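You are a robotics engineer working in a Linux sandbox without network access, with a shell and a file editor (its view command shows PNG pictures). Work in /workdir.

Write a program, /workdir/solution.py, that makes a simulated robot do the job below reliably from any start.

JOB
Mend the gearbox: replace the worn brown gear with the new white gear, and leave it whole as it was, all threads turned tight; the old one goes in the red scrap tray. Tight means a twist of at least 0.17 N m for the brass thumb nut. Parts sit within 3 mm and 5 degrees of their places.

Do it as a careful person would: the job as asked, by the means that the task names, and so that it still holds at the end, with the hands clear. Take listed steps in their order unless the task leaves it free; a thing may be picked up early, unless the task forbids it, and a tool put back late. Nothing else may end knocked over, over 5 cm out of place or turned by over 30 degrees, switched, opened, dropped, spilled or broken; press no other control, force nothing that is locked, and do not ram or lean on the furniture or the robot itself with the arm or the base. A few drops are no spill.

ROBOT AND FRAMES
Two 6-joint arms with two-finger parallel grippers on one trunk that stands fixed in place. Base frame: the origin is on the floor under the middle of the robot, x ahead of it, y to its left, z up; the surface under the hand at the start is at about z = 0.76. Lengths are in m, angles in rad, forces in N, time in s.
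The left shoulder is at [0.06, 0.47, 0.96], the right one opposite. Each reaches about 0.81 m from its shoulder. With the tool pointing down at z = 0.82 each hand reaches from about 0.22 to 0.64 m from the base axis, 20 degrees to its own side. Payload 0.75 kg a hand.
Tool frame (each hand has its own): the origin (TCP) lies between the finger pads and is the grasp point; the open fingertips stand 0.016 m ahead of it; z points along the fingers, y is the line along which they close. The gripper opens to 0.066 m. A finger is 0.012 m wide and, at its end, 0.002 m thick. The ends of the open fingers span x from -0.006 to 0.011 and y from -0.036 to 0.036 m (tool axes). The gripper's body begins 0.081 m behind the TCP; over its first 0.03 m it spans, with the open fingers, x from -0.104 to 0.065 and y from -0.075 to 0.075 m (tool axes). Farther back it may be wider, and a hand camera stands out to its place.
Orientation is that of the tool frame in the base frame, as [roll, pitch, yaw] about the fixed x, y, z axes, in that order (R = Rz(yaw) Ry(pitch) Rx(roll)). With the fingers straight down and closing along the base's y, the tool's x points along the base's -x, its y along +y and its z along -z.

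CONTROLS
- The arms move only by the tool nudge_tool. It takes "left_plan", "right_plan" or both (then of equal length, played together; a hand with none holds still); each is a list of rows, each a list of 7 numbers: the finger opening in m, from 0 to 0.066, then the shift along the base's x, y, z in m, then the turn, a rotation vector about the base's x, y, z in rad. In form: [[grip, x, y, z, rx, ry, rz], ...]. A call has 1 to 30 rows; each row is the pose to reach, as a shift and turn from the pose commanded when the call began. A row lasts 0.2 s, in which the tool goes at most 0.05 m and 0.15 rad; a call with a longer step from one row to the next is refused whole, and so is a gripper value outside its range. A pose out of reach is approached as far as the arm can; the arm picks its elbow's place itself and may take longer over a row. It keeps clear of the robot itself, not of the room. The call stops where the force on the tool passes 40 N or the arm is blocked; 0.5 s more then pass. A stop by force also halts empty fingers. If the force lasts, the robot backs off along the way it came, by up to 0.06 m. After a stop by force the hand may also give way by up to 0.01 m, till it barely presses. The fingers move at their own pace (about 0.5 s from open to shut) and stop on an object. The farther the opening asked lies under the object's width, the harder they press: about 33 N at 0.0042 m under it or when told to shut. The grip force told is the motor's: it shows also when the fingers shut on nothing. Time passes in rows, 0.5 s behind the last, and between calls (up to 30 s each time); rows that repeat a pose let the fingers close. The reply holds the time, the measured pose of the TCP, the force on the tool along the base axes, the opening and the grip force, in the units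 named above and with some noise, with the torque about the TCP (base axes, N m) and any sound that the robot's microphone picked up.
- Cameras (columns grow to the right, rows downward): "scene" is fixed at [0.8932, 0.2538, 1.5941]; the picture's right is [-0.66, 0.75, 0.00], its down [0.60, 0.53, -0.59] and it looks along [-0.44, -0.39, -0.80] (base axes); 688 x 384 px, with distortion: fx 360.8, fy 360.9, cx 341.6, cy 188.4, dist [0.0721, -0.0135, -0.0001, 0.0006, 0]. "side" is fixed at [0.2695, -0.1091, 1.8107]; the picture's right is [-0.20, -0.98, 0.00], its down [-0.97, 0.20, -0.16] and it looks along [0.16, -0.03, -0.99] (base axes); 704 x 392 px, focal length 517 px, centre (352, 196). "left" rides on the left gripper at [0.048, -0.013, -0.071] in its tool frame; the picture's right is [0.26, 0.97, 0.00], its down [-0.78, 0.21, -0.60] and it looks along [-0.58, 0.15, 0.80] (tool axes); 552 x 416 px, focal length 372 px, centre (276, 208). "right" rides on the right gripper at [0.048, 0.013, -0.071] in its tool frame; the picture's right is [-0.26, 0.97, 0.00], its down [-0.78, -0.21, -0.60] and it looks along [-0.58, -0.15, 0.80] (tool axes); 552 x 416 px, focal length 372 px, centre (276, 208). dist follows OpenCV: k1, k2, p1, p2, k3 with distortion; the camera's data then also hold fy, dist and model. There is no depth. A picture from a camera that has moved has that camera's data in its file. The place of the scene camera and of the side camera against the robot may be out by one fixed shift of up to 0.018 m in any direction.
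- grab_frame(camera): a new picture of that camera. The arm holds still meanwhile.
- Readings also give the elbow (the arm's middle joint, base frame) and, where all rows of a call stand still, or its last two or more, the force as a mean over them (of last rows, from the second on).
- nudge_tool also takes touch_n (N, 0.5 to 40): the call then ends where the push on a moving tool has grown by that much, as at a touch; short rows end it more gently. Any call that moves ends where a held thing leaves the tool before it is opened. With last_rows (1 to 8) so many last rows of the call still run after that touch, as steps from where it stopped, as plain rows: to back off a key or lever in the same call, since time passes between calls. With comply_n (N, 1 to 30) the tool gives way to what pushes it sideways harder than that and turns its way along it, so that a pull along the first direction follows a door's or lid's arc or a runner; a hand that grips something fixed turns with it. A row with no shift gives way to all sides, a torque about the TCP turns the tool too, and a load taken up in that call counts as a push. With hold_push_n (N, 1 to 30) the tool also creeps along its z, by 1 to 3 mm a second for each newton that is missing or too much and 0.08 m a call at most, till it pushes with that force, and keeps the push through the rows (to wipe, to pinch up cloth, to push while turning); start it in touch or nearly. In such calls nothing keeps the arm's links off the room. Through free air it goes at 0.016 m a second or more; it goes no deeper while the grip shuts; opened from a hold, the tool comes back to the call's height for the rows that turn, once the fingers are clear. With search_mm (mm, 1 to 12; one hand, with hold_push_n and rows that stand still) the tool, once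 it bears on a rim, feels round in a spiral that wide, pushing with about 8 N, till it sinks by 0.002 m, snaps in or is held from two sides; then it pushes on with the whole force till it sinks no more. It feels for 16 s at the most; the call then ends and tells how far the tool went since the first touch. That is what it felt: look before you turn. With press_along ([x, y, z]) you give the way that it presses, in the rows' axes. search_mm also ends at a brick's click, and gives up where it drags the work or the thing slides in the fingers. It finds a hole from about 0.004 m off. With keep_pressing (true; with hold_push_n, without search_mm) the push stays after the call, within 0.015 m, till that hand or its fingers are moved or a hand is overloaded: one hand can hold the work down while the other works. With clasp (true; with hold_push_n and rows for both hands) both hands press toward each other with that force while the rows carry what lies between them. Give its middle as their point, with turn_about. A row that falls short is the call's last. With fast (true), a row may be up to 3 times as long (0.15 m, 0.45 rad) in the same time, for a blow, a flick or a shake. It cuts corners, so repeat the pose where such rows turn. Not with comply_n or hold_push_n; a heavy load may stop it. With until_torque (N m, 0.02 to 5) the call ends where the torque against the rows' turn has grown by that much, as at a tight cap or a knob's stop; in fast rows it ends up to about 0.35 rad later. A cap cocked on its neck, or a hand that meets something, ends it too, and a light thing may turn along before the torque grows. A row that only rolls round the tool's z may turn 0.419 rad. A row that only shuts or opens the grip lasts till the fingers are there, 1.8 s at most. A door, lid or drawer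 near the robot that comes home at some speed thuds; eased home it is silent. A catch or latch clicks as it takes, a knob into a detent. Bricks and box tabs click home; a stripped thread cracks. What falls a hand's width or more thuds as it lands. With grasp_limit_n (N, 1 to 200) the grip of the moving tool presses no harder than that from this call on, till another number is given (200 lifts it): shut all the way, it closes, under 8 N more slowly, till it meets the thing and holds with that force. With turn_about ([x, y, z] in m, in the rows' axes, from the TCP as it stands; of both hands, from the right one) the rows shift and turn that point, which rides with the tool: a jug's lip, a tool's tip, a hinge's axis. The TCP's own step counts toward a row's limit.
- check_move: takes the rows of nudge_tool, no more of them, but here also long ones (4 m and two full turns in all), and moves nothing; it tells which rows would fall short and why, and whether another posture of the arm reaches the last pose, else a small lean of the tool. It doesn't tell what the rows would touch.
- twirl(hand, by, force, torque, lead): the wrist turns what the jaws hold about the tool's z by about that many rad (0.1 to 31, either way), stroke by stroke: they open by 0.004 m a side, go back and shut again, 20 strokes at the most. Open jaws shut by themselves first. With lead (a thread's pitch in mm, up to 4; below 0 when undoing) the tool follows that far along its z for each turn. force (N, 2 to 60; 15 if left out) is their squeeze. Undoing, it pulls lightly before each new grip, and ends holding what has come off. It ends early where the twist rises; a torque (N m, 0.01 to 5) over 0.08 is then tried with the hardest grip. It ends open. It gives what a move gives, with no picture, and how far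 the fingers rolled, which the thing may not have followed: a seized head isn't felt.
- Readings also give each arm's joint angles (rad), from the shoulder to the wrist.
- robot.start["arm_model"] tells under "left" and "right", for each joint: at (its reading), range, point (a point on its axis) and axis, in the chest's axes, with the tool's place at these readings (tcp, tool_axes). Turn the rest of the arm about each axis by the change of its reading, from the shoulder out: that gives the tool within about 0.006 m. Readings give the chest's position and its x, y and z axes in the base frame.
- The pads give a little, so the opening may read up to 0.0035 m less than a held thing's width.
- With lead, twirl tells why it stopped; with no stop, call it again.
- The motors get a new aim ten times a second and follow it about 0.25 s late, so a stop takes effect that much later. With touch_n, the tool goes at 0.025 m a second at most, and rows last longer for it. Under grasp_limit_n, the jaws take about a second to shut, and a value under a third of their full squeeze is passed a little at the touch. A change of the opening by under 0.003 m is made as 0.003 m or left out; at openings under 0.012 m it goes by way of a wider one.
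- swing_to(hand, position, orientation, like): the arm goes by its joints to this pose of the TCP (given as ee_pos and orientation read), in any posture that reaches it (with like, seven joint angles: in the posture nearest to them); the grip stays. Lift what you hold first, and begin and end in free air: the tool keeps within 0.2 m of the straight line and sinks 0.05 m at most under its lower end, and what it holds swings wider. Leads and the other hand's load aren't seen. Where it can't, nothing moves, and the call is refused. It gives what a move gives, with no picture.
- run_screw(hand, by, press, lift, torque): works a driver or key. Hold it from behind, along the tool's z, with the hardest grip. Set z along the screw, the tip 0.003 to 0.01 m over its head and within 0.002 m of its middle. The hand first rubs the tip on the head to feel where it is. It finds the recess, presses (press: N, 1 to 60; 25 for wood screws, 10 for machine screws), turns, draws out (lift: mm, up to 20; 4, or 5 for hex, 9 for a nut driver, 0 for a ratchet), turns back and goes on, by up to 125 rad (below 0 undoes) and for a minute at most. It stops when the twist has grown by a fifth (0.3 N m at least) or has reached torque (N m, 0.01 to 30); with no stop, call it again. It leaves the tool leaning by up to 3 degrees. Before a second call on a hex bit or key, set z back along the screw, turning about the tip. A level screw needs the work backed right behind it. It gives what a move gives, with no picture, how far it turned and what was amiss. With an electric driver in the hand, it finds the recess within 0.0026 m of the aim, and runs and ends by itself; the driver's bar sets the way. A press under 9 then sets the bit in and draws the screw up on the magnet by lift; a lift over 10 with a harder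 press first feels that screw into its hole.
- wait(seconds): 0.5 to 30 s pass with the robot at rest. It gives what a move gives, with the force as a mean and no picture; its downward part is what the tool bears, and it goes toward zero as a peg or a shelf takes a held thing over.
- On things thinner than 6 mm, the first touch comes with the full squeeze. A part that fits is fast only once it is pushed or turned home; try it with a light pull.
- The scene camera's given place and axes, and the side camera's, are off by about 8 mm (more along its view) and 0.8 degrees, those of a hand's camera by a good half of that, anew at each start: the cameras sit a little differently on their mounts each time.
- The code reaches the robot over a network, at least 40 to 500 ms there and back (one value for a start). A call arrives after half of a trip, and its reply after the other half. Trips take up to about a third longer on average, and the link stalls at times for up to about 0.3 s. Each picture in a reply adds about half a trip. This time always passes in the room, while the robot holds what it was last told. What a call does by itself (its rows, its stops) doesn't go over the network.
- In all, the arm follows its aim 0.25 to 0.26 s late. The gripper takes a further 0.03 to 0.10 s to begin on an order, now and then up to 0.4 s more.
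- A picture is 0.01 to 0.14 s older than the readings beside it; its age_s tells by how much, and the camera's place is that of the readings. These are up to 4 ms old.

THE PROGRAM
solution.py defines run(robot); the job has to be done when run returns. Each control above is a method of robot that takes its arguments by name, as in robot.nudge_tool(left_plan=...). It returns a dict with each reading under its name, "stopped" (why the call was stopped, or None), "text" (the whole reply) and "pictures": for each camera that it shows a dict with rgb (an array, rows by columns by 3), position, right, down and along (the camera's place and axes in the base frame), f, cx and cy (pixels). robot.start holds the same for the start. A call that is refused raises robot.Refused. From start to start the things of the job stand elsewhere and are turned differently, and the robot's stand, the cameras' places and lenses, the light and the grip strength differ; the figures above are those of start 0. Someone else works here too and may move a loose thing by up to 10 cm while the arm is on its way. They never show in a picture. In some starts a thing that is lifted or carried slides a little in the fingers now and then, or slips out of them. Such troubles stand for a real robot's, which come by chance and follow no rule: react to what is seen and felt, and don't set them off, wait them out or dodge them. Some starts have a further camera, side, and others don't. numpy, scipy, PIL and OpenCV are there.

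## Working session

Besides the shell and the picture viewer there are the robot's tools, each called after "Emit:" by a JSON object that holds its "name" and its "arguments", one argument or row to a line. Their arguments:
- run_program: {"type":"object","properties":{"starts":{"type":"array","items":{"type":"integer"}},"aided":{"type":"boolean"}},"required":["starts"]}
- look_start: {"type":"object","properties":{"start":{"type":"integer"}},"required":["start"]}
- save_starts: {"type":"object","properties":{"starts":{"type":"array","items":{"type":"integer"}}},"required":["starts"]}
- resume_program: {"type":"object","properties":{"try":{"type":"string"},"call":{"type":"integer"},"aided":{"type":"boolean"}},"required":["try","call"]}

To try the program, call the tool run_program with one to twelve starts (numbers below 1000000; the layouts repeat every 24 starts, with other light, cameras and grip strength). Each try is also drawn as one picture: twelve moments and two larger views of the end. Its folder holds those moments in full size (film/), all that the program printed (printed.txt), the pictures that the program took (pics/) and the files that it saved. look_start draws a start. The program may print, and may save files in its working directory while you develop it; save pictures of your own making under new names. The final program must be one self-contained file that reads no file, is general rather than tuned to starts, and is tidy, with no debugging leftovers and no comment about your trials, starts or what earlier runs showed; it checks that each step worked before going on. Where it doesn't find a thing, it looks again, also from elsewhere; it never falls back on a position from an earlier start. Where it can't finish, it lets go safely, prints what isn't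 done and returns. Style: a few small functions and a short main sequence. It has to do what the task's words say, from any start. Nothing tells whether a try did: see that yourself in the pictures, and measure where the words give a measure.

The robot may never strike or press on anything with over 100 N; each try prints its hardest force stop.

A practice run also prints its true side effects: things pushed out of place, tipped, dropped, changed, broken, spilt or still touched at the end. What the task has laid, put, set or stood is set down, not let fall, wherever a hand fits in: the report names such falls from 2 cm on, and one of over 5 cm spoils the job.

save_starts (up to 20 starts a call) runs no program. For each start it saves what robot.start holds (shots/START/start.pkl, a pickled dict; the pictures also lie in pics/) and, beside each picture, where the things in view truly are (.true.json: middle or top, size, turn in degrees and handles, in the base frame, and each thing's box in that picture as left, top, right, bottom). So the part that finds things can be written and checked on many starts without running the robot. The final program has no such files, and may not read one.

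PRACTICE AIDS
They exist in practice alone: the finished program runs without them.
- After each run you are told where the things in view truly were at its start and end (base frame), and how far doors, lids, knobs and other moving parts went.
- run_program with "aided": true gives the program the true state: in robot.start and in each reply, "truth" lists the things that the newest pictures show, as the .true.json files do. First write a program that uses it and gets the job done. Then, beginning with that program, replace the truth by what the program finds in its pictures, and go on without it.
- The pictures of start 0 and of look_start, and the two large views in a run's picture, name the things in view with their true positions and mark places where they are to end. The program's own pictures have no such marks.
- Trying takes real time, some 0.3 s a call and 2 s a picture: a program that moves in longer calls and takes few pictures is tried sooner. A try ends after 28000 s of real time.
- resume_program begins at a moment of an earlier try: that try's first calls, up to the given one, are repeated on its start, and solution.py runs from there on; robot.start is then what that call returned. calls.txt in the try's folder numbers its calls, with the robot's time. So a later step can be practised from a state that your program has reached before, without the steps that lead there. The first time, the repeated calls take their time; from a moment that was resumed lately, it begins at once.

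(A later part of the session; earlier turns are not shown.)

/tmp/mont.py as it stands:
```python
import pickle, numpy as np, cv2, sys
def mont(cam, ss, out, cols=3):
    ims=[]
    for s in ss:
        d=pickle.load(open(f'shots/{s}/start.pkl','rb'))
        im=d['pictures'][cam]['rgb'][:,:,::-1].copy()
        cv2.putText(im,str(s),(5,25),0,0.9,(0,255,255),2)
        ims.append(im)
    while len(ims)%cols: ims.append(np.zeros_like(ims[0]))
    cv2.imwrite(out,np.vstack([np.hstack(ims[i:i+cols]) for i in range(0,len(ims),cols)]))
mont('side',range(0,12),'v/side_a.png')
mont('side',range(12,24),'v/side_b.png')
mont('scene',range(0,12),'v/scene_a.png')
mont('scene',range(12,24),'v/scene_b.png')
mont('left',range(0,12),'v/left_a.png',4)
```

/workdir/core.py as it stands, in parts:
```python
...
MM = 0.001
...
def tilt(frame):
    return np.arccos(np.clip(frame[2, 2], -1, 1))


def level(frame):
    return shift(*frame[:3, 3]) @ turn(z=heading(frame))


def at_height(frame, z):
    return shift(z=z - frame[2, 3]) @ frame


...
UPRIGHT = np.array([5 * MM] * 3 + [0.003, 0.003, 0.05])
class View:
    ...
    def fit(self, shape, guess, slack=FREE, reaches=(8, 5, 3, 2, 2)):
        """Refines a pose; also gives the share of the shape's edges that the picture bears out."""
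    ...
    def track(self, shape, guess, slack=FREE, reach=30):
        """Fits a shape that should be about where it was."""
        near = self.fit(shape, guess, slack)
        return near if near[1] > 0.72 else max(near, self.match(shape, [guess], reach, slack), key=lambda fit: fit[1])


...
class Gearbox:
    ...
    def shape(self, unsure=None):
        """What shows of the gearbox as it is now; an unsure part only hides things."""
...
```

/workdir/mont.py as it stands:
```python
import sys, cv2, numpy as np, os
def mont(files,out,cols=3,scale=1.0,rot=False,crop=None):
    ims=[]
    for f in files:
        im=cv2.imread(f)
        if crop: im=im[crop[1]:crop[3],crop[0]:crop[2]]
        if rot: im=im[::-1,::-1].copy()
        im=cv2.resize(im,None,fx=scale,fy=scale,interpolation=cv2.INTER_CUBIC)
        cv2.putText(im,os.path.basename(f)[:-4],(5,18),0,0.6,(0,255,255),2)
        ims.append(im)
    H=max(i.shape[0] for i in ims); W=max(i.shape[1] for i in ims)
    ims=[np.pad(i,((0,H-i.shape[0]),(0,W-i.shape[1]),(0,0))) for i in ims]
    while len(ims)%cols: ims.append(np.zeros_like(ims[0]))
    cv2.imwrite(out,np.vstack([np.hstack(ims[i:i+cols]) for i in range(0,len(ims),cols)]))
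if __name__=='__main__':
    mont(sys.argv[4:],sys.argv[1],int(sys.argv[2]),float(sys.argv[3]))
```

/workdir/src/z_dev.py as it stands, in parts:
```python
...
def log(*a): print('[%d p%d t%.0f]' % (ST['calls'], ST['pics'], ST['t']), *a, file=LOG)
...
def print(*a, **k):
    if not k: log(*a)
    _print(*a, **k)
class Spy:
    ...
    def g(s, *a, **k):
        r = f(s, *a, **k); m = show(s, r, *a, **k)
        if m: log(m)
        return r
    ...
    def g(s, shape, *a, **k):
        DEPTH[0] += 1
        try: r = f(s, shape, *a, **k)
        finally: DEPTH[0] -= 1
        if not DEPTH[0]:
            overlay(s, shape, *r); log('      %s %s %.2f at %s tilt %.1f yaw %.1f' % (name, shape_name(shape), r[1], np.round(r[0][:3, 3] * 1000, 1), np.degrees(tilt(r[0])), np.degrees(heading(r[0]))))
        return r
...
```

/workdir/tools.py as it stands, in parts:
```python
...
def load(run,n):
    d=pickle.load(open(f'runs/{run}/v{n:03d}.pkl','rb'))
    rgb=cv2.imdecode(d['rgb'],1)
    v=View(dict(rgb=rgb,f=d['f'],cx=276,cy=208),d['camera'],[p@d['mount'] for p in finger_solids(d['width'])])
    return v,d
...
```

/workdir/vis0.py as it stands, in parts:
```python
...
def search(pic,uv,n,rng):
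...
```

```bash
cd /workdir; for r in 019_start1 019_start2 020_start18 022_start18 022_start2 023_start4 023_start5 025_start15; do echo "== $r"; grep -n "left the tool" runs/$r/log.txt | cut -d: -f1 | while read n; do awk -v n=$n 'NR<=n && /STEP/{s=$0} NR==n{print s}' runs/$r/log.txt | cut -c1-60; sed -n "$((n-2)),$((n+2))p" runs/$r/log.txt | sed 's/  */ /g' | cut -c1-130; done; done
```

```text
== 019_start1
[61 p28 t128] STEP 3 take_off thumb nut real 163 cpu 13
[80 p35 t163] NUT 0.18921698428109313 [ -1.12 1.79 -13.25] [0.76 0.7 0.06]
[81 p35 t167] settle miss [ 0.8 -2.3 7. ] l G [47.1 -0.5 32.3] z[7.1 4.9] F[ 2.9 -3.9 2.3] w36.1
[83 p35 t172] STOP stopped in row 3 (left hand): the held thing left the tool; the commanded pose is now the measured one
[83 p35 t172] send {'grasp_limit_n': 15} l G [41.2 13. 33.8] z[8. 5.6] F[-8.2 7.8 -2.4] w0.5 M[-0.04 -0.18 -0.02] q6 -1.96
[85 p36 t174] track box 0.77 at [468.7 95.6 843.2] tilt 0.3 yaw -78.5
== 019_start2
[191 p70 t336] STEP 4 take_off thumb nut real 451 cpu 18
[272 p96 t478] NUT 3.797883102839794 [-2.42 -1.65 -7.3 ] [-1. 0.85 -0.26]
[273 p96 t481] settle miss [3.2 0.4 9.2] r G [-46.6 2.7 37.5] z[-3.1 2.6] F[3.4 3.6 3.6] w36.0
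[275 p96 t486] STOP stopped in row 6 (right hand): the held thing left the tool; the commanded pose is now the measured one
[275 p96 t486] send {'grasp_limit_n': 15} r G [-57.1 -9.6 36.8] z[-4.5 4.3] F[-7.4 -6.9 -1.9] w0.6 M[ 0.12 -0.05 0.08] q6 0.74
[277 p97 t487] track box 0.92 at [ 492.6 -144.5 842.3] tilt 0.2 yaw -101.3
== 020_start18
[85 p35 t165] STEP 3 take_off thumb nut real 206 cpu 21
[237 p88 t426] track NUT 0.84 at [ 522. -127.5 849.6] tilt 0.1 yaw -87.4
[238 p88 t428] line miss [-0.1 -0.9 0.3] r G [47.2 -0.6 32.2] z[-0.9 1.8] F[2.8 2.4 3.2] w35.5
[240 p88 t433] STOP stopped in row 7 (right hand): the held thing left the tool; the commanded pose is now the measured one
[241 p88 t434] send {'grasp_limit_n': 15} r G [ 31. -16.9 29.5] z[-1.5 1.9] F[-6.5 -6. -1.9] w0.0 M[ 0.03 -0.14 0.11] q6 0.38
[244 p89 t437] track box 0.85 at [519.5 -82.6 841.8] tilt 0.1 yaw -87.3
== 022_start18
[392 p131 t738] STEP 11 put_on thumb nut real 975 cpu 31
[487 p160 t922] track NUT 0.69 at [526.9 -32.5 841.1] tilt 0.1 yaw -89.8
[487 p160 t922] NUT -0.66 [-0.41 1.4 -0.1 ] [ 0. -0.23 0.84]
[488 p160 t925] STOP stopped in row 8 (right hand): the held thing left the tool; the commanded pose is now the measured one
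[488 p160 t925] send {'grasp_limit_n': 15} r G [-29.5 -2.5 22. ] z[-11.5 13. ] F[-1. 0.1 -0.2] w2.9 M[-0.02 0.14 -0.1 ] q6 -0.10
[490 p160 t929] line miss [2.6 2.3 2.4] r G [-31.7 -0.1 49.4] z[-11.7 13.3] F[ 1.5 0. -3.9] w36.0
[392 p131 t738] STEP 11 put_on thumb nut real 975 cpu 31
[496 p163 t938] track NUT 0.75 at [534.4 -29.1 841.1] tilt 0.1 yaw -92.1
[497 p163 t941] line miss [-0.7 -0.3 1.1] r G [-42.5 -3.8 25.8] z[-14.9 14.9] F[-2.4 -1.2 3. ] w36.0
[499 p163 t946] STOP stopped in row 6 (right hand): the held thing left the tool; the commanded pose is now the measured one
[499 p163 t946] send {'grasp_limit_n': 15} r G [-25.8 4.7 21.6] z[-13.5 14.6] F[-2.5 -2.5 -0.5] w0.0 M[ 0.04 -0.13 0.01] q6 -0.82
[501 p163 t950] line miss [ 1.4 1.6 -1.6] r G [-26.5 7.2 46.3] z[-13.2 14.5] F[-0.5 0.2 -5.6] w36.0
[549 p170 t1021] STEP 12 put_on thumb nut real 1420 cpu 37
[648 p201 t1202] track NUT 0.87 at [ 532.9 -120.5 842.6] tilt 0.1 yaw -92.3
[649 p201 t1205] line miss [-0.5 -1.3 1.4] r G [48.1 -1.4 27.7] z[-3.2 4.4] F[2.8 1. 3.7] w35.8
[651 p201 t1210] STOP stopped in row 10 (right hand): the held thing left the tool; the commanded pose is now the measured one
[651 p201 t1210] send {'grasp_limit_n': 15} r G [ 39.3 -15. 26.2] z[-3.3 2.7] F[-9.2 -6.8 -1.3] w0.0 M[ 0.01 -0.15 -0.02] q6 0.97
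[653 p201 t1214] line miss [ 1.2 1.3 -1.8] r G [ 38. -13.8 48.4] z[-3. 2.5] F[-0.4 0.2 -6.8] w36.0
[549 p170 t1021] STEP 12 put_on thumb nut real 1420 cpu 37
[659 p204 t1224] track NUT 0.81 at [ 536. -118.4 842. ] tilt 0.1 yaw -93.9
[660 p204 t1227] line miss [-0.1 -0.1 -1.4] r G [47. -1.2 24.3] z[-4.3 5.1] F[2.5 1.1 3. ] w36.0
[662 p204 t1232] STOP stopped in row 6 (right hand): the held thing left the tool; the commanded pose is now the measured one
[662 p204 t1232] send {'grasp_limit_n': 15} r G [64.8 -1.2 22.2] z[-1.7 3. ] F[-8.3 -4.9 -0.5] w6.7 M[ 0.1 -0.07 0.01] q6 -0.78
[664 p204 t1236] line miss [1.9 2. 1.5] r G [61.6 4.2 50.3] z[-2.4 4.1] F[-0.8 -0.7 -5.1] w36.0
== 022_start2
[350 p119 t651] STEP 11 put_on thumb nut real 875 cpu 32
[427 p143 t796] track NUT 0.80 at [ 501.6 -100.7 843.9] tilt 0.1 yaw -101.4
[427 p143 t796] NUT 0.88 [ 1.25 2.64 -0.02] [ 0.61 -0.58 0.95]
[428 p143 t801] STOP stopped in row 13 (right hand): the held thing left the tool; the commanded pose is now the measured one
[428 p143 t801] send {'grasp_limit_n': 15} r G [-56.1 -17. 26.4] z[-2.2 1. ] F[-8. -7.5 -1.8] w0.0 M[ 0.06 -0.05 0.01] q6 2.07
[430 p143 t805] line miss [2. 1.5 1.1] r G [-60. -16.7 52.3] z[-2.8 1. ] F[-0.2 0.9 -5.5] w36.0
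[496 p156 t902] STEP 12 put_on thumb nut real 1285 cpu 36
[562 p176 t1028] track NUT 0.80 at [ 483.9 -191.1 844.4] tilt 0.1 yaw -101.6
[562 p176 t1028] NUT 0.84 [ 0.98 2. -2.56] [ 0.52 -0.37 1.06]
[563 p176 t1032] STOP stopped in row 9 (right hand): the held thing left the tool; the commanded pose is now the measured one
[563 p176 t1032] send {'grasp_limit_n': 15} r G [ 52.1 -16.1 27.5] z[ 2.4 -3. ] F[0.3 1.2 0.6] w0.0 M[ 0.02 -0.04 -0.07] q6 0.47
[565 p176 t1036] line miss [1.5 1.5 1.2] r G [ 50.6 -14.7 53.8] z[ 2.3 -2.9] F[ 0. 1.1 -5.5] w36.0
== 023_start4
[563 p169 t1112] STEP 12 put_on thumb nut real 1562 cpu 39
[660 p188 t1314] line miss [-0.1 0.4 -1. ] l G [45.6 -0.1 23.6] z[-0.3 -0.1] F[-10.8 11.9 -0.4] w36.4
[661 p188 t1315] NUT 0.51 [-0.27 0.17 0.15] [-0.14 -0.02 -0.32]
[664 p188 t1322] STOP stopped in row 9 (left hand): the held thing left the tool; the commanded pose is now the measured one
[665 p188 t1323] grip l G [28.8 0.4 22.5] z[-2.2 -1.8] F[-0.7 1.4 0. ] w36.0 ff 0.0
[665 p188 t1323] TORQUE [0.1 0.07] [0.17 0.04]
== 023_start5
[523 p165 t1094] STEP 11 put_on thumb nut real 1646 cpu 40
[645 p193 t1324] ON PIN thumb nut [ 1.17 -1.18 1.09] 0.67
[646 p193 t1326] NUT 1.09 [-0.92 -0.47 -1.52] [-0.15 0.25 0.26]
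[647 p193 t1330] STOP stopped in row 12 (right hand): the held thing left the tool; the commanded pose is now the measured one
[647 p193 t1330] send {'grasp_limit_n': 15} r G [-46.6 -16.3 23.2] z[-10.2 6.5] F[0.8 1.5 0.5] w2.2 M[ 0.11 0.01 -0.12] q6 0.94
[648 p193 t1331] grip r G [-47.6 -16.5 22.6] z[-10.3 6.7] F[4.9 6.4 0.1] w36.0 ff 0.1
[523 p165 t1094] STEP 11 put_on thumb nut real 1646 cpu 40
[675 p199 t1373] line miss [-0.4 -2.2 -2.5] r G [-41.4 -1.8 23.8] z[-11.3 7.8] F[3.9 3.1 0.6] w36.1
[676 p199 t1374] NUT 0.46 [1.23 2.68 1.5 ] [ 0.53 -0.37 0.04]
[679 p199 t1380] STOP stopped in row 9 (right hand): the held thing left the tool; the commanded pose is now the measured one
[680 p199 t1382] grip r G [-46.9 -17.5 22.7] z[-11. 6.7] F[5.4 7. 1.7] w36.0 ff 0.1
[680 p199 t1382] TORQUE [0.14 0.13] [ 0.27 -0.02]
[523 p165 t1094] STEP 11 put_on thumb nut real 1646 cpu 40
[691 p203 t1398] ON PIN thumb nut [ 0.49 -0.6 0.16] 0.73
[692 p203 t1400] NUT 0.16 [1.85 1.79 0.61] [ 0.67 -0.65 0.29]
[693 p203 t1403] STOP stopped in row 9 (right hand): the held thing left the tool; the commanded pose is now the measured one
[694 p203 t1405] grip r G [-43.2 -15.6 21.5] z[-10.8 6.4] F[ 6.4 6. -0.3] w36.0 ff 0.1
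[694 p203 t1405] TORQUE [0.14 0.13] [ 0.27 -0.02 -0.03]
[523 p165 t1094] STEP 11 put_on thumb nut real 1646 cpu 40
[746 p217 t1486] ON PIN thumb nut [ 1.28 -1.03 0.75] 0.68
[747 p217 t1488] NUT 0.75 [-0.17 0.42 0.25] [ 0.04 -0.19 0.9 ]
[750 p217 t1494] STOP stopped in row 9 (right hand): the held thing left the tool; the commanded pose is now the measured one
[751 p217 t1495] grip r G [-45. -15.4 21.6] z[-12.4 7. ] F[ 4.2 5.2 -0.4] w35.9 ff 0.0
[751 p217 t1495] TORQUE [0.15] [0.01]
== 025_start15
[188 p57 t320] STEP 4 take_off thumb nut real 486 cpu 23
[238 p67 t404] ON PIN thumb nut [ 0.87 -0.96 5.27] 0.63
[239 p67 t407] NUT 5.27 [-1.73 -1.36 -2.5 ] [-0.47 0.4 -0.23]
[240 p67 t410] STOP stopped in row 6 (right hand): the held thing left the tool; the commanded pose is now the measured one
[240 p67 t410] send {'grasp_limit_n': 15} r G [-56.7 -16.4 32.9] z[-10.9 8.3] F[6. 5.3 0.1] w0.0 M[-0.12 0.08 0.06] q6 0.80
[241 p67 t412] grip r G [-58.6 -18.3 33.1] z[-11. 8.3] F[4.4 4.3 1.3] w45.5 ff 0.1
```

```bash
cd /workdir; for s in 11 12 13 14 15 16 17 19 20 21 22 23; do echo "== $s"; sed -n '/STEP 10/,/STEP 11/p' runs/025_start$s/log.txt | grep -v "track\|fit\|match" | sed 's/  */ /g' | awk '/hold/{h=$0} /line miss/ && / G /{n++; if(n==1) print h; if (n<=2) print} /ON PIN/{print; exit}' | cut -d']' -f2- | cut -c1-120; done
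```

```text
== 11
 hold [ 0.96 -0.11 31.76] tilt [-0.18 0. ]
 line miss [-0.7 -0.6 -4.3] r G [ 7.7 -0.8 22.4] z[-0. -0.2] F[-0.7 -1.4 1.7] w55.2
 line miss [-0.5 -0.5 5.5] r G [ 7.6 -0.7 5.2] z[-0. -0.3] F[ 1.5 1.3 10.9] w55.2
 ON PIN cover [ -0.57 -0.2 -27.77] 0.44
== 12
 hold [-1.75 -0.17 28.92] tilt [0.1 0.05]
 line miss [0.6 0.3 0.2] r G [ 9.4 0.5 24.1] z[ 0.1 -0.3] F[-0.4 0.5 1.8] w55.0
 line miss [ 0.2 -0.2 5.8] r G [9.9 0.1 2.7] z[ 0.1 -0. ] F[ 0.7 0.3 14.7] w55.0
 ON PIN cover [ -1.09 0.08 -27.83] 0.50
== 13
 hold [ 0.89 -0.21 30.26] tilt [-5.55 0.14]
 line miss [ 0.2 -0.7 0.2] r G [10.8 0.1 25.4] z[-5.3 -0.1] F[0.9 0.1 2.3] w55.2
 line miss [0.3 0. 5.8] r G [10. 0.2 4. ] z[-5.4 -0.2] F[-2.7 -1. 9.2] w55.2
 ON PIN cover [ -0.28 0.3 -30.04] 0.50
== 14
 hold [ 0.85 -0.09 31.48] tilt [-0.52 0.01]
 line miss [-1.1 -0.8 -0.6] r G [ 8.2 -1.1 25.9] z[-0.3 -0.2] F[2.8 0.9 2.5] w55.2
 line miss [-0.5 0.2 5.6] r G [ 7.3 -0.5 5.1] z[-0.3 0. ] F[ 2.2 2. 11.5] w55.2
 ON PIN cover [ 0.61 0.6 -29.56] 0.59
== 15
 hold [ 4.13 -0.21 32.98] tilt [-7.67 0.31]
 line miss [-0.1 0.4 3. ] r G [ 7.9 -0.2 31.3] z[-7.6 -0.1] F[1.5 1.8 3.1] w55.1
 line miss [-0.5 0.5 2.5] r G [ 7.9 -0.6 3.8] z[-8. -0.5] F[-0.9 0.4 6.9] w55.1
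 ON PIN cover [ -1.46 -0.02 -31.69] 0.86
== 16
 hold [-0.67 -0.1 30.6 ] tilt [ 0.02 -0.04]
 line miss [-0.9 -0.6 -3.5] r G [ 9.2 -1.1 22.1] z[ 0.2 -0.3] F[5.6 4.4 2.3] w55.3
 line miss [-0. 0.6 5.5] r G [ 8.1 -0.1 4.1] z[ 0.4 -0.1] F[ 1.1 0.4 10.6] w55.3
 ON PIN cover [ -0.25 0.18 -27.61] 0.56
== 17
 hold [-1.31 -0.36 30.3 ] tilt [0.2 0.43]
 line miss [-1. 0. -2.] r G [ 9.3 -1.1 23.3] z[ 0.5 -0.5] F[-7.1 -6.2 0.4] w55.2
 line miss [-0.3 -0.1 2.2] r G [ 9.4 -0.4 0.5] z[ 0.4 -0.7] F[2.3 2. 7.9] w55.2
 ON PIN cover [ -0.65 0.83 -32.14] 0.82
== 19
 hold [ 0.56 -0.03 34.45] tilt [0.03 0.4 ]
 line miss [-0.5 -0.1 -0.3] l G [ 8.7 -0.7 29.2] z[-0.1 0.3] F[ 2. -0.7 2.1] w55.3
 line miss [-0.4 1. 2. ] l G [ 7.6 -0.7 4.4] z[-0.1 0.1] F[ 5.2 -3.2 9.6] w55.3
 ON PIN cover [ -0.54 -0.64 -30.54] 0.80
== 20
 hold [ 0.42 -0.29 28.8 ] tilt [-3.21 0.44]
 line miss [-0.9 -0.1 -1.9] r G [ 9.4 -0.9 21.9] z[-3.4 -0.4] F[-6.6 -4.2 0.5] w55.1
 line miss [-0.7 0.8 5.7] r G [ 8.5 -0.9 2.5] z[-3.2 -0.4] F[ 1.8 1.9 12. ] w55.1
 ON PIN cover [ -0.83 -0.62 -29.76] 0.47
== 21
 hold [ 4.58 -0.16 33.55] tilt [-9.2 0.15]
 line miss [-1.4 0.2 0.6] r G [ 8.5 -1.4 29.4] z[-9.2 -0.2] F[3.5 4.5 2.8] w55.2
 line miss [-0.7 0.5 2. ] r G [ 8.3 -0.7 3.8] z[-9.2 0. ] F[3.3 2.8 6. ] w55.2
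 ON PIN cover [ -1.07 0.14 -31.88] 0.83
== 22
 hold [-3.59 0.47 28.08] tilt [-0.24 -0.74]
 line miss [-0. -0.6 2.4] l G [ 4.8 -0.2 25.5] z[ 0.3 -0.7] F[ 0.6 -0.6 3.2] w55.2
 line miss [-0.7 0.1 1.7] l G [ 4.1 -0.8 -2.2] z[ 0.5 -0.6] F[ 7.3 -6.6 9.4] w55.2
 ON PIN cover [ -0.42 -0.37 -29.95] 0.89
== 23
 hold [-0.09 -0.14 29.53] tilt [-5.31 0.18]
 line miss [-0.6 -0.5 -3.5] r G [11.4 -0.6 20.9] z[-5. -0.3] F[1.3 2.3 3.7] w55.2
 line miss [-0.5 0.4 6. ] r G [10.5 -0.6 3.4] z[-5.3 -0.1] F[8.4 7. 9.7] w55.2
 ON PIN cover [ -0.3 0.42 -27.7 ] 0.50
```

```bash
cd /workdir; sed -n '/STEP 10/,/STEP 11/p' runs/025_start12/log.txt | grep -v "track\|fit \|match" | sed 's/  */ /g' | sed -n '10,48p' | cut -c1-120
```

```text
[362 p114 t616] hold [-1.75 -0.17 28.92] tilt [0.1 0.06]
[363 p114 t619] settle miss [-0.8 1.2 0.3] r G [ 8.5 -0.9 34.7] z[0.1 0.1] F[-1.9 -1.3 1.4] w55.0
[364 p115 t619] hold [-1.75 -0.17 28.92] tilt [0.11 0.07]
[365 p115 t622] settle miss [-0.2 -0.1 0.3] r G [ 9.8 -0.3 34.7] z[ 0.1 -0.2] F[ 0.2 -0.1 2.7] w55.0
[366 p116 t622] hold [-1.75 -0.17 28.92] tilt [0.1 0.05]
[367 p116 t624] line miss [0.6 0.3 0.2] r G [ 9.4 0.5 24.1] z[ 0.1 -0.3] F[-0.4 0.5 1.8] w55.0
[368 p116 t626] line miss [ 0.2 -0.2 5.8] r G [9.9 0.1 2.7] z[ 0.1 -0. ] F[ 0.7 0.3 14.7] w55.0
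[369 p116 t628] grip r G [10. 0.4 2.9] z[0.3 0.2] F[4. 2.4 0.5] w65.9 ff 0.0
[370 p116 t632] line miss [ -0.5 -0.3 -12.2] r G [10.2 -0.1 30.7] z[ 0.5 -0.3] F[ 1.8 0.4 -5.4] w65.9
[371 p117 t632] ON PIN cover [ -1.09 0.08 -27.83] 0.50
[371 p117 t632] Setback: the cover is not in its place
[372 p117 t633] grip r G [ 9.9 0.1 28.9] z[ 0.5 -0.3] F[ 1.3 1.1 -5.6] w65.9 ff 0.1
[373 p117 t636] line miss [ 1.6 1.5 -0.6] r G [ 8.5 1.7 68.3] z[ 0.6 -0.2] F[ 2.1 1.6 -4.5] w65.9
[377 p119 t642] ON PIN cover [ 0.99 0.46 -28.78] 0.69
[382 p121 t651] settle miss [ 0.6 -1.1 0.1] r G [ 9.2 0.6 23.3] z[-0. -0.1] F[-1. -1. 2.2] w65.9
[384 p122 t654] settle miss [-0.9 1.3 0.9] r G [ 6.7 -0.9 24.2] z[-0. 0.] F[1.2 1.5 3.1] w65.9
[386 p123 t656] line miss [-0.5 -0.4 -1.2] r G [ 8.4 -0.5 0. ] z[ 0.4 -0.2] F[-3.7 -2.2 1.6] w65.9
[387 p123 t658] grip r G [ 8.7 -0.8 -0.1] z[ 0.4 -0.2] F[-0.7 -0.8 3.8] w55.0 ff 32.5
[388 p124 t658] hold [ 0.24 -0.14 27.17] tilt [-2.78 0.2 ]
[389 p124 t660] line miss [0.9 0.7 4.2] r G [ 8.4 0.9 -0.6] z[-2.8 -0.1] F[ 8.1 7.6 -1.8] w55.0
[390 p124 t661] grip r G [ 8.4 2.8 -0.4] z[-3.4 0.4] F[ 8.1 6.6 -3.3] w65.9 ff 0.2
[391 p124 t664] line miss [ 1.4 1. -0.3] r G [ 7.4 4.2 39.3] z[-3.3 0.3] F[ 0.9 1.5 -5.8] w65.9
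[392 p125 t664] ON PIN cover [ -0.08 0.35 -30.15] 0.82
[392 p125 t664] STEP 11 put_on thumb nut real 986 cpu 27
```

```bash
cd /workdir; cp -r src old/src_025; cat > /tmp/z1.py <<'E'
import sys; sys.path.insert(0,'/workdir')
from tools import *
import re
def rows(run):
    out=[]; step=0
    for l in open(f'runs/{run}/log.txt'):
        m=re.search(r'STEP (\d+)',l)
        if m: step=int(m[1])
        m=re.search(r'p(\d+) t\d+\]\s+track box ([\d.]+) at \[\s*(\S+)\s+(\S+)\s+([\d.]+)',l)
        if m and step>1 and float(m[2])>.47: out.append((int(m[1]),step,float(m[2]),np.array([float(m[k]) for k in (3,4,5)])))
    return out
for sz in (0.03,0.1):
  FLAT=np.array([5*MM,5*MM,sz*MM,.003,.003,.05])
  for run in ['025_start19','025_start13','025_start20']:
    R=rows(run); z0=np.median([r[3][2] for r in R]); D=[]
    for n,step,share,p in R:
        if abs(p[2]-z0)<1.2: continue
        v,d=load(run,n); box=Gearbox(); box.pose=at_height(d['box'],z0*MM)
        for q,f in zip(box.parts,d['fitted']): q.fitted=f
        if d['part']:
            part=[q for q in box.parts if q.name==d['part']][0]; local=inv(d['mount'])@d['hold']
            v.blinds=v.blinds+[pl@inv(local)-[0,0,0,2.5*MM] for pl in part.shape.solids]
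        unsure={3:1,4:2,11:2,12:1,10:3,13:0}.get(step); unsure=None if unsure is None else box.parts[unsure]
        sh=box.shape(unsure); f,s=v.track(sh,box.pose,UPRIGHT); g,t=v.fit(sh,at_height(level(f),z0*MM),FLAT)
        D.append((s,t,f[2,3]/MM-z0,g[2,3]/MM-z0,norm(f[:2,3]-g[:2,3])/MM,np.degrees(tilt(f)),np.degrees(tilt(g))))
    D=np.array(D); print(sz,run,len(D),'mean',D.mean(0),'absmax',abs(D).max(0),'dshare min',(D[:,1]-D[:,0]).min())
E
python /tmp/z1.py
```

```text
0.03 025_start19 16 mean [ 0.87  0.9  -3.15 -0.    0.65  0.26  0.53] absmax [0.95 0.96 6.37 0.01 1.27 0.59 0.66] dshare min -0.18664242739038217
0.03 025_start13 13 mean [0.76 0.67 1.4  0.   0.85 0.31 0.15] absmax [0.87 0.78 5.08 0.01 2.16 0.51 0.37] dshare min -0.31186224489795916
0.03 025_start20 13 mean [ 0.73  0.59  0.48 -0.    0.91  0.21  0.23] absmax [0.85 0.81 4.9  0.01 1.7  0.37 0.64] dshare min -0.3904761904761905
0.1 025_start19 16 mean [ 0.87  0.9  -3.15 -0.02  0.64  0.26  0.53] absmax [0.95 0.96 6.37 0.07 1.26 0.59 0.66] dshare min -0.18001991083409086
0.1 025_start13 13 mean [0.76 0.67 1.4  0.02 0.84 0.31 0.15] absmax [0.87 0.79 5.08 0.13 2.14 0.51 0.36] dshare min -0.31186224489795916
0.1 025_start20 13 mean [ 0.73  0.59  0.48 -0.01  0.89  0.21  0.23] absmax [0.85 0.81 4.9  0.12 1.64 0.37 0.62] dshare min -0.37142857142857144
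```

```bash
cd /workdir; sed -i 's/^for sz in (0.03,0.1)/for sz in (0.1,)/; s/        D.append(/        if t<s-0.08: print(run,n,step,"%.2f %.2f dz %.1f"%(s,t,f[2,3]\/MM-z0),d["part"],d["fitted"])\n        D.append(/' /tmp/z1.py; python /tmp/z1.py; grep -n "p3[6-9] \|p4[0-6] " runs/025_start13/log.txt | grep -v "match" | sed 's/  */ /g' | cut -c1-130 | tail -32
```

```text
025_start19 133 11 0.91 0.73 dz 0.2 thumb nut [False, False, False, True, True, False, True]
0.1 025_start19 16 mean [ 0.87  0.9  -3.15 -0.02  0.64  0.26  0.53] absmax [0.95 0.96 6.37 0.07 1.26 0.59 0.66] dshare min -0.18001991083409086
025_start13 34 3 0.78 0.47 dz 5.1 None [False, True, True, True, True, True, False]
025_start13 132 10 0.83 0.69 dz 1.7 None [False, False, False, True, True, False, True]
025_start13 134 10 0.75 0.66 dz 1.2 None [False, False, False, True, True, False, True]
025_start13 155 11 0.84 0.74 dz 1.5 None [False, False, True, True, True, False, True]
025_start13 173 11 0.87 0.62 dz -1.9 None [False, False, True, True, True, False, True]
025_start13 187 12 0.85 0.65 dz 1.4 None [False, True, True, True, True, False, True]
0.1 025_start13 13 mean [0.76 0.67 1.4  0.02 0.84 0.31 0.15] absmax [0.87 0.79 5.08 0.13 2.14 0.51 0.36] dshare min -0.31186224489795916
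025_start20 33 3 0.79 0.45 dz 4.9 None [False, True, True, True, True, True, False]
025_start20 68 4 0.79 0.55 dz 1.3 None [False, False, True, True, True, True, False]
025_start20 85 5 0.78 0.62 dz 1.6 None [False, False, False, True, True, True, False]
025_start20 141 10 0.76 0.62 dz 1.3 None [False, False, False, True, True, False, True]
025_start20 182 11 0.84 0.47 dz -2.7 None [False, False, True, True, True, False, True]
025_start20 221 12 0.82 0.72 dz -1.5 None [False, True, True, True, True, False, True]
025_start20 231 13 0.59 0.49 dz -1.6 knob [False, True, True, True, True, False, True]
0.1 025_start20 13 mean [ 0.73  0.59  0.48 -0.01  0.89  0.21  0.23] absmax [0.85 0.81 4.9  0.12 1.64 0.37 0.62] dshare min -0.37142857142857144
206:[116 p41 t226] grip r G [45.4 1.5 29.3] z[-0.2 0.6] F[ 5.6 4.2 -0.2] w35.5 ff 0.0
207:[119 p42 t230] track box 0.78 at [483.6 -73.7 845.4] tilt 0.0 yaw -91.5
209:[119 p42 t230] ON PIN thumb nut [ 0.38 -0.31 4.08] 0.73
210:[120 p42 t233] NUT 4.08 [-2.01 -1.57 -1.33] [-0.36 0.7 -0.41]
211:[121 p42 t238] send {'grasp_limit_n': 15} r G [45.5 1.3 30.1] z[-0.3 0.5] F[-1.2 -1.4 0.7] w23.7 M[ 0.01 -0.11 -0.13] q6 -2.69
212:[122 p42 t239] grip r G [45.7 1.1 30.5] z[-0.3 0.5] F[-8.1 -7.1 -1.7] w35.5 ff 0.1
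213:[125 p43 t243] track box 0.77 at [483.2 -73.6 845.7] tilt 0.2 yaw -91.3
215:[125 p43 t243] ON PIN thumb nut [ 0.35 -0.5 4.71] 0.74
216:[126 p43 t246] NUT 4.71 [-1.25 0.17 0.26] [-0.27 0.48 0.07]
217:[127 p43 t251] send {'grasp_limit_n': 15} r G [45.8 0.5 29.5] z[-0.4 0.5] F[ 5.7 6.2 -0.7] w24.2 M[-0.03 0.13 -0.12] q6 -2.68
218:[128 p43 t252] grip r G [45.8 0.5 29.5] z[-0.4 0.5] F[-1.8 -0.5 -1.7] w36.2 ff 0.1
219:[131 p44 t257] track box 0.75 at [483. -73.6 845.7] tilt 0.3 yaw -91.1
221:[131 p44 t257] ON PIN thumb nut [ 0.3 -0.31 5.32] 0.78
222:[132 p44 t260] NUT 5.32 [ 0.05 0.49 -1.05] [-0.03 0.18 0.02]
223:[133 p44 t264] send {'grasp_limit_n': 15} r G [45.7 -0.4 31. ] z[-0.3 0.4] F[10.8 9.5 3.3] w24.3 M[-0.13 0.11 -0.1 ] q6 -2.68
224:[134 p44 t266] grip r G [45.7 -0.4 31. ] z[-0.3 0.4] F[-0.2 0.5 0.7] w36.3 ff 0.1
225:[137 p45 t270] track box 0.77 at [483.3 -73.7 845.3] tilt 0.1 yaw -91.3
227:[137 p45 t270] ON PIN thumb nut [ 0.17 -0.17 6.47] 0.76
228:[138 p45 t273] NUT 6.47 [-1.6 -1.6 -3.67] [-0.47 1.01 0.07]
229:[139 p45 t275] line miss [0. 1. 1.8] r G [45. -0. 32.4] z[-0.1 0.3] F[-2.1 0.3 1.6] w36.3
230:[140 p45 t276] NUT 6.47 [ 0.2 -2.3 -2.8] [-0.43 0.12 0.4 ]
231:[141 p45 t281] send {'grasp_limit_n': 15} r G [44.5 3.1 35.4] z[-0.5 0.7] F[4.6 2.6 1.9] w23.7 M[-0.06 0.16 -0.12] q6 -2.68
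232:[142 p45 t283] grip r G [44.8 2.8 35.4] z[-0.4 0.6] F[-3.1 -2.4 -1.1] w35.5 ff 0.1
233:[145 p46 t286] track box 0.82 at [481.9 -74.3 845.2] tilt 0.3 yaw -91.1
235:[145 p46 t286] ON PIN thumb nut [ 0.1 -0.55 6.7 ] 0.69
236:[146 p46 t290] NUT 6.70 [-2.96 -3.24 -5.11] [-0.66 0.47 0.04]
237:[147 p46 t291] line miss [-1.7 -1. -3.6] r G [47.1 -1.7 27.2] z[ 0.2 -0.5] F[12.6 11. -1.2] w35.5
238:[148 p46 t293] NUT 6.70 [1.53 1.36 3.45] [ 0.21 -0.38 0.09]
239:[149 p46 t295] line miss [2.3 1.2 5.6] r G [44.7 2.2 36.4] z[-0.2 0.3] F[-4.8 -3.9 0.8] w35.5
240:[150 p46 t296] NUT 6.70 [-3.96 -1.63 -5.81] [-0.31 0.81 0.22]
241:[151 p46 t298] line miss [-1.7 -2.2 -4.1] r G [48.2 -1.7 26.7] z[ 0.5 -0.4] F[8.8 6.8 1.4] w35.5
242:[153 p46 t302] line miss [2.8 2.6 1. ] r G [45.1 0.5 52.8] z[ 0.2 -0.4] F[ 1.7 0.9 -4.4] w35.5
```

```bash
cd /workdir; grep -n "p3[2-5] " runs/025_start13/log.txt | grep -v "match" | sed 's/  */ /g' | cut -c1-130; echo; grep -n "p18[1-3] \|p68 " runs/025_start20/log.txt | grep -v "match" | sed 's/  */ /g' | cut -c1-130; python mont.py v/a.png 2 0.8 runs/025_start13/o034.jpg runs/025_start13/o035.jpg runs/025_start20/o182.jpg runs/025_start20/o068.jpg
```

```text
169:[76 p32 t148] track KNOB 0.79 at [ 381.2 -358.6 762.6] tilt 0.5 yaw -165.4
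170:[76 p32 t148] STEP 3 take_off thumb nut real 202 cpu 14
171:[78 p33 t152] track box 0.89 at [483. -73.4 845. ] tilt 0.1 yaw -91.4
172:[81 p34 t155] track box 0.80 at [485.7 -71.4 849.6] tilt 0.8 yaw -91.5
173:[82 p34 t159] settle miss [-1. -2.9 -2.9] r G [49. -0.9 43.2] z[ 0.6 -0.6] F[-11.5 -9.5 -0.9] w36.0
174:[83 p35 t159] track box 0.84 at [483.3 -73.6 845.2] tilt 0.2 yaw -91.4
175:[84 p35 t162] settle miss [0.4 0.7 0.1] r G [45.3 0.4 46.2] z[-0.2 0.3] F[-1.1 -0.7 1.3] w36.0

321:[261 p68 t517] track box 0.79 at [472.1 -66.6 844.6] tilt 0.2 yaw -97.2
323:[261 p68 t517] ON PIN thumb nut [ 0.26 -0.2 6.29] 0.66
324:[262 p68 t519] NUT 6.29 [0.2 0.59 4.28] [-0.37 -0.07 0.16]
325:[263 p68 t521] line miss [3. 1.1 6.5] r G [-45.3 1.3 38.4] z[-10.6 7.7] F[-12.9 -13.1 0.3] w45.7
326:[264 p68 t523] NUT 6.29 [-3.29 -1.1 -9.68] [-0.38 0.64 -0.11]
327:[265 p68 t525] line miss [-1.1 -1.3 -5. ] r G [-42.5 -2.5 26.9] z[-10. 6.9] F[ 6.8 7.1 -1.3] w45.7
328:[266 p68 t526] NUT 6.29 [1.32 1.3 5.74] [ 0.11 -0.41 -0.09]
329:[267 p68 t528] line miss [0.9 0.9 4.5] r G [-44.9 -0.7 36.4] z[-10.5 7.3] F[-11. -12.3 -2.4] w45.7
330:[269 p68 t532] line miss [2.1 0.7 3.9] r G [-45.8 1.2 66.8] z[-10.7 7.6] F[-0.8 -0.6 -4.8] w45.7
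792:[654 p181 t1304] track box 0.81 at [471.6 -66.6 843.1] tilt 0.1 yaw -97.3
794:[654 p181 t1304] ON PIN thumb nut [-0.18 -1.03 0.55] 0.67
795:[655 p181 t1307] NUT 0.55 [-0.78 -1.62 -4.81] [-0.45 0.55 -0.15]
796:[656 p181 t1308] line miss [-0.6 -0. -3. ] r G [-43.8 -2.2 23.2] z[-9.9 7.1] F[-11.9 -12.9 1.4] w45.4
797:[657 p181 t1310] NUT 0.55 [0.77 0.37 2.2 ] [ 0.29 -0.15 -0.28]
798:[658 p181 t1316] STOP stopped in row 14 (right hand): the torque grew by the amount asked; the commanded pose is now the measu
799:[658 p181 t1316] send {'grasp_limit_n': 200, 'until_torque': 0.1955} r G [-43.9 -2.5 25.4] z[-10. 6.8] F[10.2 12.3 3.7] w23.4 
800:[659 p181 t1318] grip r G [-41.8 -2.5 25.4] z[-9.5 6.8] F[-8.8 -9.8 -1.5] w46.4 ff 0.2
801:[659 p181 t1318] TIGHTEN 0 True 1.18
802:[660 p181 t1321] line miss [2. 2.3 3.1] r G [-44.3 -0.7 53.6] z[-10. 7.1] F[ 0.6 0.5 -4.8] w46.4
803:[662 p182 t1322] track box 0.84 at [471.1 -66.9 840.6] tilt 0.2 yaw -97.0
805:[662 p182 t1322] ON PIN thumb nut [ 0.34 -1.35 1.31] 0.74
806:[663 p182 t1326] settle miss [-0.5 -2.5 -7.1] r G [-41.3 -1.8 41.9] z[-9.2 6.8] F[-2.3 -2.4 1.2] w46.4
807:[664 p183 t1326] track box 0.80 at [471.4 -66.6 843.1] tilt 0.2 yaw -97.3
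809:[664 p183 t1326] ON PIN thumb nut [ 0.5 -1.39 1.12] 0.69
810:[665 p183 t1330] settle miss [ 0.6 -0.8 -2.5] r G [-43.2 -0.9 46.2] z[-9.9 7. ] F[2.8 3.8 0.1] w46.4
```

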